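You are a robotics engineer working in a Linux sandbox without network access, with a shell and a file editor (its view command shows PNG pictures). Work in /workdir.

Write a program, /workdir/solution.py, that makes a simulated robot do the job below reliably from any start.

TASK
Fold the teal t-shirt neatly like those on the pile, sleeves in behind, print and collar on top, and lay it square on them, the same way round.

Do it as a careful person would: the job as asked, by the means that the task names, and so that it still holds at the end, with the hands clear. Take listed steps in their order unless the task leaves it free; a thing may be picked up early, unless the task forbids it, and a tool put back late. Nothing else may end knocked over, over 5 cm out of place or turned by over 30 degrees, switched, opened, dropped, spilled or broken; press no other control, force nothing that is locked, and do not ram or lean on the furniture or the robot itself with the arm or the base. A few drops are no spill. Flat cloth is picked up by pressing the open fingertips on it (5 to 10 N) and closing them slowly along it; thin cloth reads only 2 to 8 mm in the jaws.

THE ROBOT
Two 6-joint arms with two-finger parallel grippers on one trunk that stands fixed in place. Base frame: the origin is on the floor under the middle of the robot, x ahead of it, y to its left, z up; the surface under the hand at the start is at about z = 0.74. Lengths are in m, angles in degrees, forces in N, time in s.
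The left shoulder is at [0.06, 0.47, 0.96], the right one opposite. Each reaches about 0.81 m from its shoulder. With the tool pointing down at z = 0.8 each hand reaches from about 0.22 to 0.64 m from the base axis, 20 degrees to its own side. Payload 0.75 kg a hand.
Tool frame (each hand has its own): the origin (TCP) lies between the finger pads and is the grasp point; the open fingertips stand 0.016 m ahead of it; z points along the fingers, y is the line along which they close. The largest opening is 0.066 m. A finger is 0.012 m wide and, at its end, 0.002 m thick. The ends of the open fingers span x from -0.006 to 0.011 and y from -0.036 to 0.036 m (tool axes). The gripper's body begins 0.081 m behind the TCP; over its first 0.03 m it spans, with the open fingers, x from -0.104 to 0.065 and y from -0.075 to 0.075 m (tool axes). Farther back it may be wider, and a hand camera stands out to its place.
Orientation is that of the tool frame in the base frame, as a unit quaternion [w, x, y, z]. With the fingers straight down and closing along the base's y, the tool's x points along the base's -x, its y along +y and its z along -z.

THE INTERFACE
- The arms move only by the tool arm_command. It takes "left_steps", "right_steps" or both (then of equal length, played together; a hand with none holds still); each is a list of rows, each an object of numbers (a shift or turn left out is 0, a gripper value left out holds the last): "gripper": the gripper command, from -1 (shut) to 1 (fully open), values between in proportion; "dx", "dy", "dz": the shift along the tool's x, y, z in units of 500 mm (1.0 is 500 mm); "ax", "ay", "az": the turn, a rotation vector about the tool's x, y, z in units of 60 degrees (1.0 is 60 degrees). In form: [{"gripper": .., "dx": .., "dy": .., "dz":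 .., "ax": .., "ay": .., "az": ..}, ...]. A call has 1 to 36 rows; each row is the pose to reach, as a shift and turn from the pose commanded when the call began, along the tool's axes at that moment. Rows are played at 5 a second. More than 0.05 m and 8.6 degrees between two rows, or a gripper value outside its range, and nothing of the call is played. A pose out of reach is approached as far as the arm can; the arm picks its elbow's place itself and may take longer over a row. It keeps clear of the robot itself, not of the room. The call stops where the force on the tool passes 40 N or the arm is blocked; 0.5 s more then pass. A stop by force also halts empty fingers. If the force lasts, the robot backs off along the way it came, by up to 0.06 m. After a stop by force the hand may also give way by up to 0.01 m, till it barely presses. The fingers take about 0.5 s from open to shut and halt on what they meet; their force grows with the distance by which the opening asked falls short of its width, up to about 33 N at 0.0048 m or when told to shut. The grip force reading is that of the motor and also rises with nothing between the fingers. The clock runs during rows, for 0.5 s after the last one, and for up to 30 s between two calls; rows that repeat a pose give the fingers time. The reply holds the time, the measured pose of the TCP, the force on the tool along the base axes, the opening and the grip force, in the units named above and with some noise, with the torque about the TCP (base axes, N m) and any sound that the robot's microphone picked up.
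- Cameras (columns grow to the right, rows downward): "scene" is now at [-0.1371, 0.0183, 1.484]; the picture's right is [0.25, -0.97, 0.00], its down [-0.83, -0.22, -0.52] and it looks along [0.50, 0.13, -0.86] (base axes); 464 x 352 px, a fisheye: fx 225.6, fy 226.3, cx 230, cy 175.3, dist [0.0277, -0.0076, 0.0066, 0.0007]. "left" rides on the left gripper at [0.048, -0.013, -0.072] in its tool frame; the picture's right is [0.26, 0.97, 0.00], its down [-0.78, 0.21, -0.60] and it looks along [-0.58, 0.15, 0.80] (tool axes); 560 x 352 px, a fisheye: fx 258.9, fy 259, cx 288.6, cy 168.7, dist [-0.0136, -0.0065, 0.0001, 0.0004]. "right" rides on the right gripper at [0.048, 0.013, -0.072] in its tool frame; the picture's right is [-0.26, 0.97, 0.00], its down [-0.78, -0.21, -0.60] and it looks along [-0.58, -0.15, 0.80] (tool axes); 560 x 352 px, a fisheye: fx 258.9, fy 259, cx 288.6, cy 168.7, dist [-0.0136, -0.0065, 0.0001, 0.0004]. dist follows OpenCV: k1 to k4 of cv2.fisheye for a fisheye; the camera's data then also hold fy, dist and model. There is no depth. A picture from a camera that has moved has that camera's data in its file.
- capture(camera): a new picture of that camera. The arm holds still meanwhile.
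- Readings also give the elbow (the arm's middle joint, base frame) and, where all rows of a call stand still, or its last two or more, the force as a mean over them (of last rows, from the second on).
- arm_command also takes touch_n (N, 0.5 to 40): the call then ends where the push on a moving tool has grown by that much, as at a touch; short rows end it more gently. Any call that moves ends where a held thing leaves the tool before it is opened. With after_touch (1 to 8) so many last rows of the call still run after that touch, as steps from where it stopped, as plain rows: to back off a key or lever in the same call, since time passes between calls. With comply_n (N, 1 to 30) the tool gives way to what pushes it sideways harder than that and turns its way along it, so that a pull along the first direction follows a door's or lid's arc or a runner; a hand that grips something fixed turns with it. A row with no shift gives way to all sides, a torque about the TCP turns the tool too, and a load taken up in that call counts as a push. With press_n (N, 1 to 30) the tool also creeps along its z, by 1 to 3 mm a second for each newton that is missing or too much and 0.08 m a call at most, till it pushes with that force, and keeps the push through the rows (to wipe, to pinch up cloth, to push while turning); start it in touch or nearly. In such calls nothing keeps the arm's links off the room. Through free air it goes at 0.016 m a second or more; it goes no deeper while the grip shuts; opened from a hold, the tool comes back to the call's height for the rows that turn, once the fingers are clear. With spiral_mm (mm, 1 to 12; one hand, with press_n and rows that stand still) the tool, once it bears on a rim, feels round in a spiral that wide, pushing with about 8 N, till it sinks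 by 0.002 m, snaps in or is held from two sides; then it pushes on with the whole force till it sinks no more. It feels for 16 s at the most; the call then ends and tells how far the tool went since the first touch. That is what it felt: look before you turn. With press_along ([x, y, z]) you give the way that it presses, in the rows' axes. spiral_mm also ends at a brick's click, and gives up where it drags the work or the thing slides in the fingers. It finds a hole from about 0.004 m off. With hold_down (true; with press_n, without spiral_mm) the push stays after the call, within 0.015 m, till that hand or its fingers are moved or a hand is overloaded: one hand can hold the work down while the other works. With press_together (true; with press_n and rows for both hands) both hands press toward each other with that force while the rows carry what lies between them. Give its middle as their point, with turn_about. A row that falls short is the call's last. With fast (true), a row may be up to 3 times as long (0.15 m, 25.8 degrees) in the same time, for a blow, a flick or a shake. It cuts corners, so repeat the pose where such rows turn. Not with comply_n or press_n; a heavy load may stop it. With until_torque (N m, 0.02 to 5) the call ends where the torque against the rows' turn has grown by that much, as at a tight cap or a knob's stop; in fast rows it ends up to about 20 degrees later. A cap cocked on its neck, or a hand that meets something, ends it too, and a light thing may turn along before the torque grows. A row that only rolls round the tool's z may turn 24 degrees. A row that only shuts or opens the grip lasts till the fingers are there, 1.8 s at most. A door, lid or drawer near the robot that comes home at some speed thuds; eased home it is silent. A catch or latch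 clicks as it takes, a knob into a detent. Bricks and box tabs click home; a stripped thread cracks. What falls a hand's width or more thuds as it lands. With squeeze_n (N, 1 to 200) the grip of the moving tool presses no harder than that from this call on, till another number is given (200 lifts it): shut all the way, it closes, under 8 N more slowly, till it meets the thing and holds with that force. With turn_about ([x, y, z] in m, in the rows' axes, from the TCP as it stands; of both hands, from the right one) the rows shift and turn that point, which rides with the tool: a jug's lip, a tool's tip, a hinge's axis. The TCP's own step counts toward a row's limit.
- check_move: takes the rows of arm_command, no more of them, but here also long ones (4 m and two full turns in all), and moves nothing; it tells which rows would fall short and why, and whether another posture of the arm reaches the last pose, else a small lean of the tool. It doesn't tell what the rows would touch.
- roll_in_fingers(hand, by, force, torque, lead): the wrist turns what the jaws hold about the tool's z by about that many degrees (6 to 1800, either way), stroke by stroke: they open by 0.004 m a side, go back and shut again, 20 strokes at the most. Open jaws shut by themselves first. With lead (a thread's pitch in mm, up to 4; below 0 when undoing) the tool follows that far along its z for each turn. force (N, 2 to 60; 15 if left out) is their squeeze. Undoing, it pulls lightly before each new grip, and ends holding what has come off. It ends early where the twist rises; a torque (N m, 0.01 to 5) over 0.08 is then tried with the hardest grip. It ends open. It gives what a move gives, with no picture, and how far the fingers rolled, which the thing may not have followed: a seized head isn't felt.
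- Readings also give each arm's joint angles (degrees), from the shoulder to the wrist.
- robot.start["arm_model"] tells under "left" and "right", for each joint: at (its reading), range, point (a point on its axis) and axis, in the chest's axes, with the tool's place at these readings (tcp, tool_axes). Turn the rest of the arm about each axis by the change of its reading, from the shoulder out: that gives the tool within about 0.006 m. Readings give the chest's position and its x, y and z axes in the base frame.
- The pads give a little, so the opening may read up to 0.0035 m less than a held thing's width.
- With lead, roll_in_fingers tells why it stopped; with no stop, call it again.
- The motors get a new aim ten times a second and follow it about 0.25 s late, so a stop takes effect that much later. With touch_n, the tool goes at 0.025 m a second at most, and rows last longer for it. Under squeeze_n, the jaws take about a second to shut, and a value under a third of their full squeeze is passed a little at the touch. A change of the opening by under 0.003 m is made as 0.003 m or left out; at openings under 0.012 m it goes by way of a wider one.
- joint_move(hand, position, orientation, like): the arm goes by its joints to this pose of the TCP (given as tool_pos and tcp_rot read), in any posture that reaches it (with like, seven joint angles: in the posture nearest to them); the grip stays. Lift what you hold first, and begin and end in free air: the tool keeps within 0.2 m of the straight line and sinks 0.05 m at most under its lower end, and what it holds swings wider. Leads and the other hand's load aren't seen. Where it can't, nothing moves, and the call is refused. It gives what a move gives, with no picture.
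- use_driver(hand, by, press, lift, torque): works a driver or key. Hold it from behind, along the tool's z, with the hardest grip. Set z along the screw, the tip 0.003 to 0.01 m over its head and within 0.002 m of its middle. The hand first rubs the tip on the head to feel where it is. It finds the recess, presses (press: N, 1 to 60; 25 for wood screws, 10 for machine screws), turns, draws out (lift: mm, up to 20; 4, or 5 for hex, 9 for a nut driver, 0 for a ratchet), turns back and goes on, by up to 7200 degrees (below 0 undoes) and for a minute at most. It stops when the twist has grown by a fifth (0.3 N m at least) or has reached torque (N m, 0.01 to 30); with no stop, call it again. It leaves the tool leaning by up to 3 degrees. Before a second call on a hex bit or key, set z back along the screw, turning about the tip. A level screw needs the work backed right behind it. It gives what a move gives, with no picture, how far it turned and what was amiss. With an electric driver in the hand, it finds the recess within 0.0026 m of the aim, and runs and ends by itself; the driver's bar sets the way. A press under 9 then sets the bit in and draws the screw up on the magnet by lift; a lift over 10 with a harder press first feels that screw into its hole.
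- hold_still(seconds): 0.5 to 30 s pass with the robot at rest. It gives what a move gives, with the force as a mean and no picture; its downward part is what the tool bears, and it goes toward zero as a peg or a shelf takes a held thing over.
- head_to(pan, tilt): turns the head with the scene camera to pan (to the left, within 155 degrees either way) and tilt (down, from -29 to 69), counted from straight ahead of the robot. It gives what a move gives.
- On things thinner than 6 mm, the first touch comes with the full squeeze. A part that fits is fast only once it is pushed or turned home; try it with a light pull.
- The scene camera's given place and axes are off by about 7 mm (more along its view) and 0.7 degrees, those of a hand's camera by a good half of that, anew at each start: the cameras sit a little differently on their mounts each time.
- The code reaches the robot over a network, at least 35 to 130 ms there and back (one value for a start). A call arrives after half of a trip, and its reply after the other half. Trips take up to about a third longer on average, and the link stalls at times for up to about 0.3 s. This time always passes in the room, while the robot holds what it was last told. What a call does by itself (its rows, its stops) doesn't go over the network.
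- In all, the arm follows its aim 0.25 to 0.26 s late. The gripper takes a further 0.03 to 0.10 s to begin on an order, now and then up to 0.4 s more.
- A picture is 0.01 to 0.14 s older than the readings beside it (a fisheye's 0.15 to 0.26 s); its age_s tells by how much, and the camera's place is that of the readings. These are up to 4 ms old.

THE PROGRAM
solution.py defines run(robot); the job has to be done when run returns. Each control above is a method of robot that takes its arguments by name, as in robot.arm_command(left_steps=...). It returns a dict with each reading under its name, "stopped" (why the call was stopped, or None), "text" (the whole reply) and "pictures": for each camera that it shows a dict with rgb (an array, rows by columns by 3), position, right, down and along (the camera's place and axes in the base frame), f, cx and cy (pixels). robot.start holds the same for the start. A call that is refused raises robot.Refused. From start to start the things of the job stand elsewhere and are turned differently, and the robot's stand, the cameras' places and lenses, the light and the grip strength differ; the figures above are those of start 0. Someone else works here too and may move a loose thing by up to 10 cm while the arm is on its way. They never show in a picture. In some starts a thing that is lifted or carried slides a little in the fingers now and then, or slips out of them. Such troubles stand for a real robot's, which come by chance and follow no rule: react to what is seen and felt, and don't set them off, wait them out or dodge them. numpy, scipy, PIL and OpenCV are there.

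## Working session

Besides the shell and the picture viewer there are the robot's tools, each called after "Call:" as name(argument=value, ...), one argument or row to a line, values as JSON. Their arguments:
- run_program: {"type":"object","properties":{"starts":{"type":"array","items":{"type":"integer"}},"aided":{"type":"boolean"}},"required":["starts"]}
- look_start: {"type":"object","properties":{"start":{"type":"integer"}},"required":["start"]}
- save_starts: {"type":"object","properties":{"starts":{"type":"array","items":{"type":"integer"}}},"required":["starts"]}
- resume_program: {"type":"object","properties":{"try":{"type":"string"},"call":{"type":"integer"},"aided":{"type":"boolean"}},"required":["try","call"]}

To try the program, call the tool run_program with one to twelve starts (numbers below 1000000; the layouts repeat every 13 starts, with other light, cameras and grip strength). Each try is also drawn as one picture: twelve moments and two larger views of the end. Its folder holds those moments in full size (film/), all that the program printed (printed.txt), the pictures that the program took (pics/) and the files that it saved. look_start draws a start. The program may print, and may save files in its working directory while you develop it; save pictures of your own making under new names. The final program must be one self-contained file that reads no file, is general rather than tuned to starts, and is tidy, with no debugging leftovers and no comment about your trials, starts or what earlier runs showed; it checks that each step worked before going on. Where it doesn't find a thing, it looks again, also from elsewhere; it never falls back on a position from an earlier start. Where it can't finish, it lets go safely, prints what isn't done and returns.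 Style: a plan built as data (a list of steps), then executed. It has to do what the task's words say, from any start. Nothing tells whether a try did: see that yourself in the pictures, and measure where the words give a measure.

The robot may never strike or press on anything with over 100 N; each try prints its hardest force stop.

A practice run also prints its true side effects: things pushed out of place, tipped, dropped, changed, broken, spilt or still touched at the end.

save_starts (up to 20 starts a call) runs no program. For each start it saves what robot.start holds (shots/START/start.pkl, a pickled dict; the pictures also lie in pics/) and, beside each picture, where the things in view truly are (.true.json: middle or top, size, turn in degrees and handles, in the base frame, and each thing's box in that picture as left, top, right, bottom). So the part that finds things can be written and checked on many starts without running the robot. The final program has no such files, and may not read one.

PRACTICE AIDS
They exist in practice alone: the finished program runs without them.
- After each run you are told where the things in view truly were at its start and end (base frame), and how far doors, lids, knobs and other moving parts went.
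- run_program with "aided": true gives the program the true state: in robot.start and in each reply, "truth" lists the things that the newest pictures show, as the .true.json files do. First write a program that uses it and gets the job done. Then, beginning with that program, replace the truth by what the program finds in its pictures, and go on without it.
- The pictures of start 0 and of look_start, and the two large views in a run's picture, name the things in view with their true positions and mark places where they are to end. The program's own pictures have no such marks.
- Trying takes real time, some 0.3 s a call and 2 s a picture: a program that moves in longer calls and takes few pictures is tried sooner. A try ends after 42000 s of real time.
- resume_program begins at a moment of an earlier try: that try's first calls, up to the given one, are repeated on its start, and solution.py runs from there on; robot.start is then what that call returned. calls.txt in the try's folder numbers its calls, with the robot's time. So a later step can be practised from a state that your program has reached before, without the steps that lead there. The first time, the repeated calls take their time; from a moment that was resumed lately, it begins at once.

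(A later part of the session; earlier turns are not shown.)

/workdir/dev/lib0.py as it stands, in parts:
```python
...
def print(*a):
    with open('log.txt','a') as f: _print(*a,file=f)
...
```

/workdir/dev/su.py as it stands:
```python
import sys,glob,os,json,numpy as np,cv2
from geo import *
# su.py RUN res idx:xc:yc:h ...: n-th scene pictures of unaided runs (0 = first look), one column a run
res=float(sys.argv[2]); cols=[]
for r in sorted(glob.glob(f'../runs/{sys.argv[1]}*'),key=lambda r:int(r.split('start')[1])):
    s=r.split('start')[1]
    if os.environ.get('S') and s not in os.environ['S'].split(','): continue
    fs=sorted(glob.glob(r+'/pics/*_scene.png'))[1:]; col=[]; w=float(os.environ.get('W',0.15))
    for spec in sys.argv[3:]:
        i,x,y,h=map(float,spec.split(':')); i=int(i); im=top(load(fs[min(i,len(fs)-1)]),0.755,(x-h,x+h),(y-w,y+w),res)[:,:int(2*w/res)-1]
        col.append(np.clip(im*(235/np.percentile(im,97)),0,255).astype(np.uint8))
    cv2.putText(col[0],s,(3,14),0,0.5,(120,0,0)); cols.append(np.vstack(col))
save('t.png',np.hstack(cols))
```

View /workdir/dev/t.png

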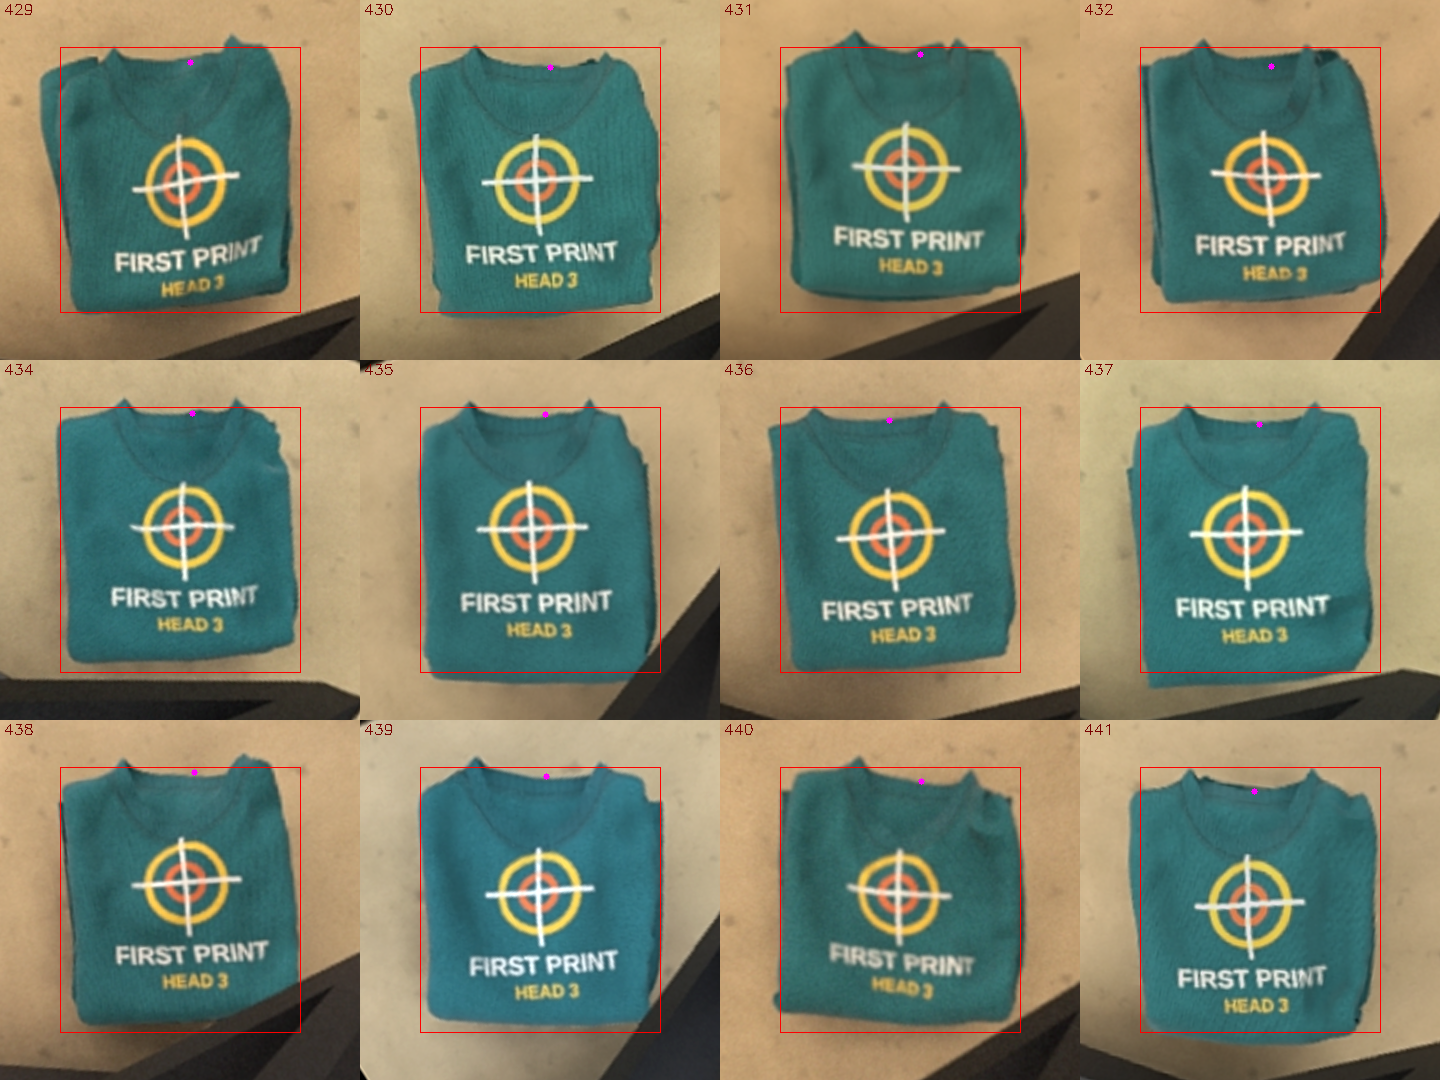

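```bash
cd /workdir/dev; S=429,430,431,432,434,435 W=0.2 python3 su.py 038 0.0016 -1:0.40:-0.44:0.2; cp t.png /tmp/a.png; S=436,437,438,439,440,441 W=0.2 python3 su.py 038 0.0016 -1:0.42:-0.44:0.22; python3 -c "
import cv2,numpy as np; cv2.imwrite('t.png',np.vstack([cv2.imread('/tmp/a.png'),cv2.imread('t.png')]))"
cd /workdir; grep -n '#' solution.py | grep -v -- '-----'; grep -nE 'open\(|pickle|truth|print\(|^import|^from' solution.py; python3 - <<'E'
import ast,re
s=open('/workdir/solution.py').read(); t=ast.parse(s); names=set()
for n in ast.walk(t):
    if isinstance(n,(ast.FunctionDef,ast.ClassDef)): names.add(n.name)
    if isinstance(n,ast.Name) and isinstance(n.ctx,ast.Store): names.add(n.id)
    if isinstance(n,ast.alias): names.add(n.asname or n.name)
print('used once:',[n for n in names if len(re.findall(r'\b'+n+r'\b',s))<2], len(s.splitlines()),'lines')
E
```

```text
30:# How far toward the collar, from the centre of the pile's outline, its middle and a shirt's print lie.
158:# The robot's own dark plate: the x of its front edge, the y of its left edge, the z of its top.
160:# How far the head's camera is usually off, along and about its own axes.
584:# The right hand with its camera looking down on the origin.
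587:# Turning the shirt: the centres that it passes, and the share of the turn that is done there.
590:# Laying the shirt over: where it is pinched (u, v), and where the fingertips go (x, height).
595:# Folding: how far each hand rolls either way, the arc's height over its span, and where the pinched
596:# cuff and hem corner go (u, distance from the first fold) or the shoulders (past the hem, aside).
603:# Drawing the packet on to the pile: the way's angle to the pile's axis, the corner's height,
604:# and how far aside the corner goes at the end for each degree that the packet is seen turned.
9:from contextlib import contextmanager, suppress
10:from copy import copy
11:from dataclasses import dataclass, replace
12:from typing import Callable
14:import cv2
15:import numpy as np
16:from scipy.ndimage import binary_fill_holes
17:from scipy.optimize import least_squares
18:from scipy.spatial.transform import Rotation
378:    def find_print(self, pattern, near, height):
638:                print(f"Could not {step.what}: {trouble}. Trying again.")
681:        _, yaw = view.find_print(self.pattern, rough.centre, PILE_HEIGHT)
712:        centre, yaw = view.find_print(self.pattern, goal, PILE_HEIGHT + PACKET_HEIGHT)
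1028:            print(f"Stopped: {trouble}. Not done: {'; '.join(left.what for left in PLAN[number:])}.")
1030:    print("The shirt lies folded on the pile.")
used once: [] 1030 lines
```

View /workdir/dev/t.png

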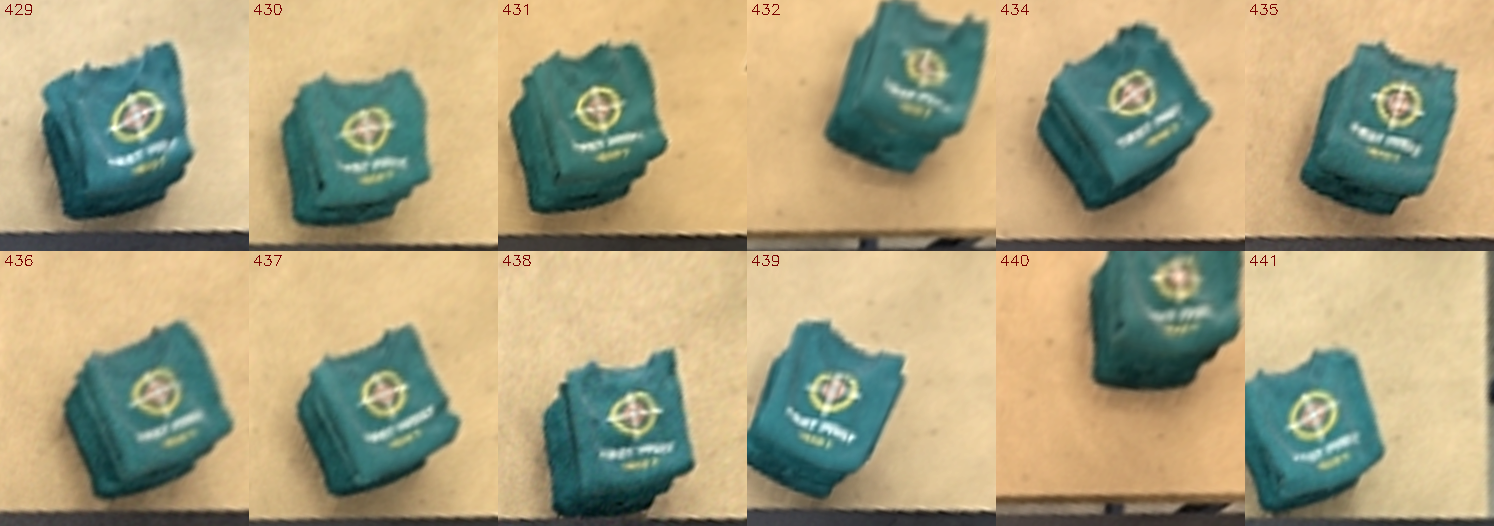

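View /workdir/runs/038_start440/film.png

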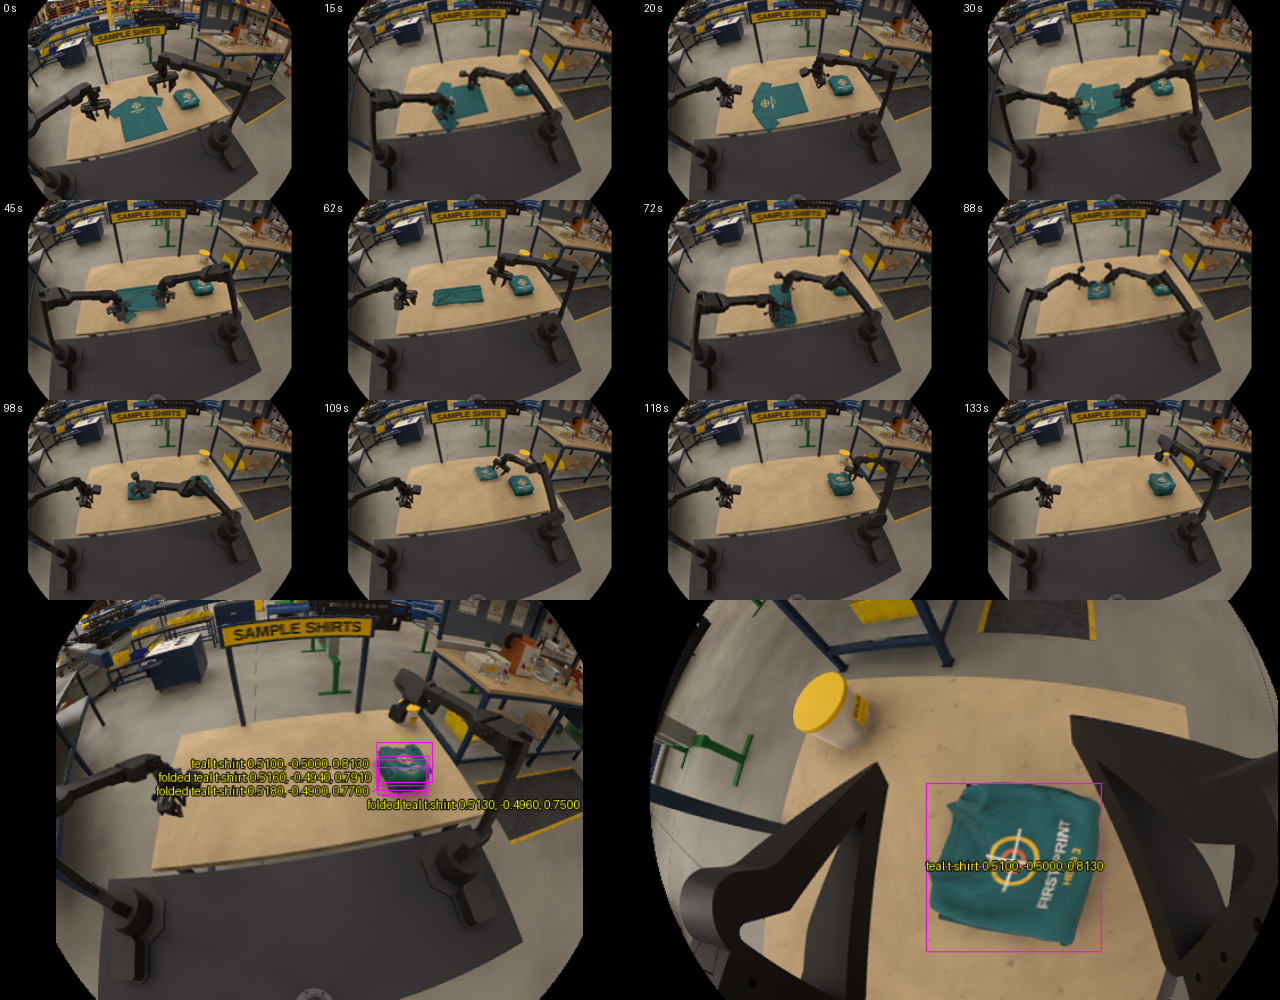

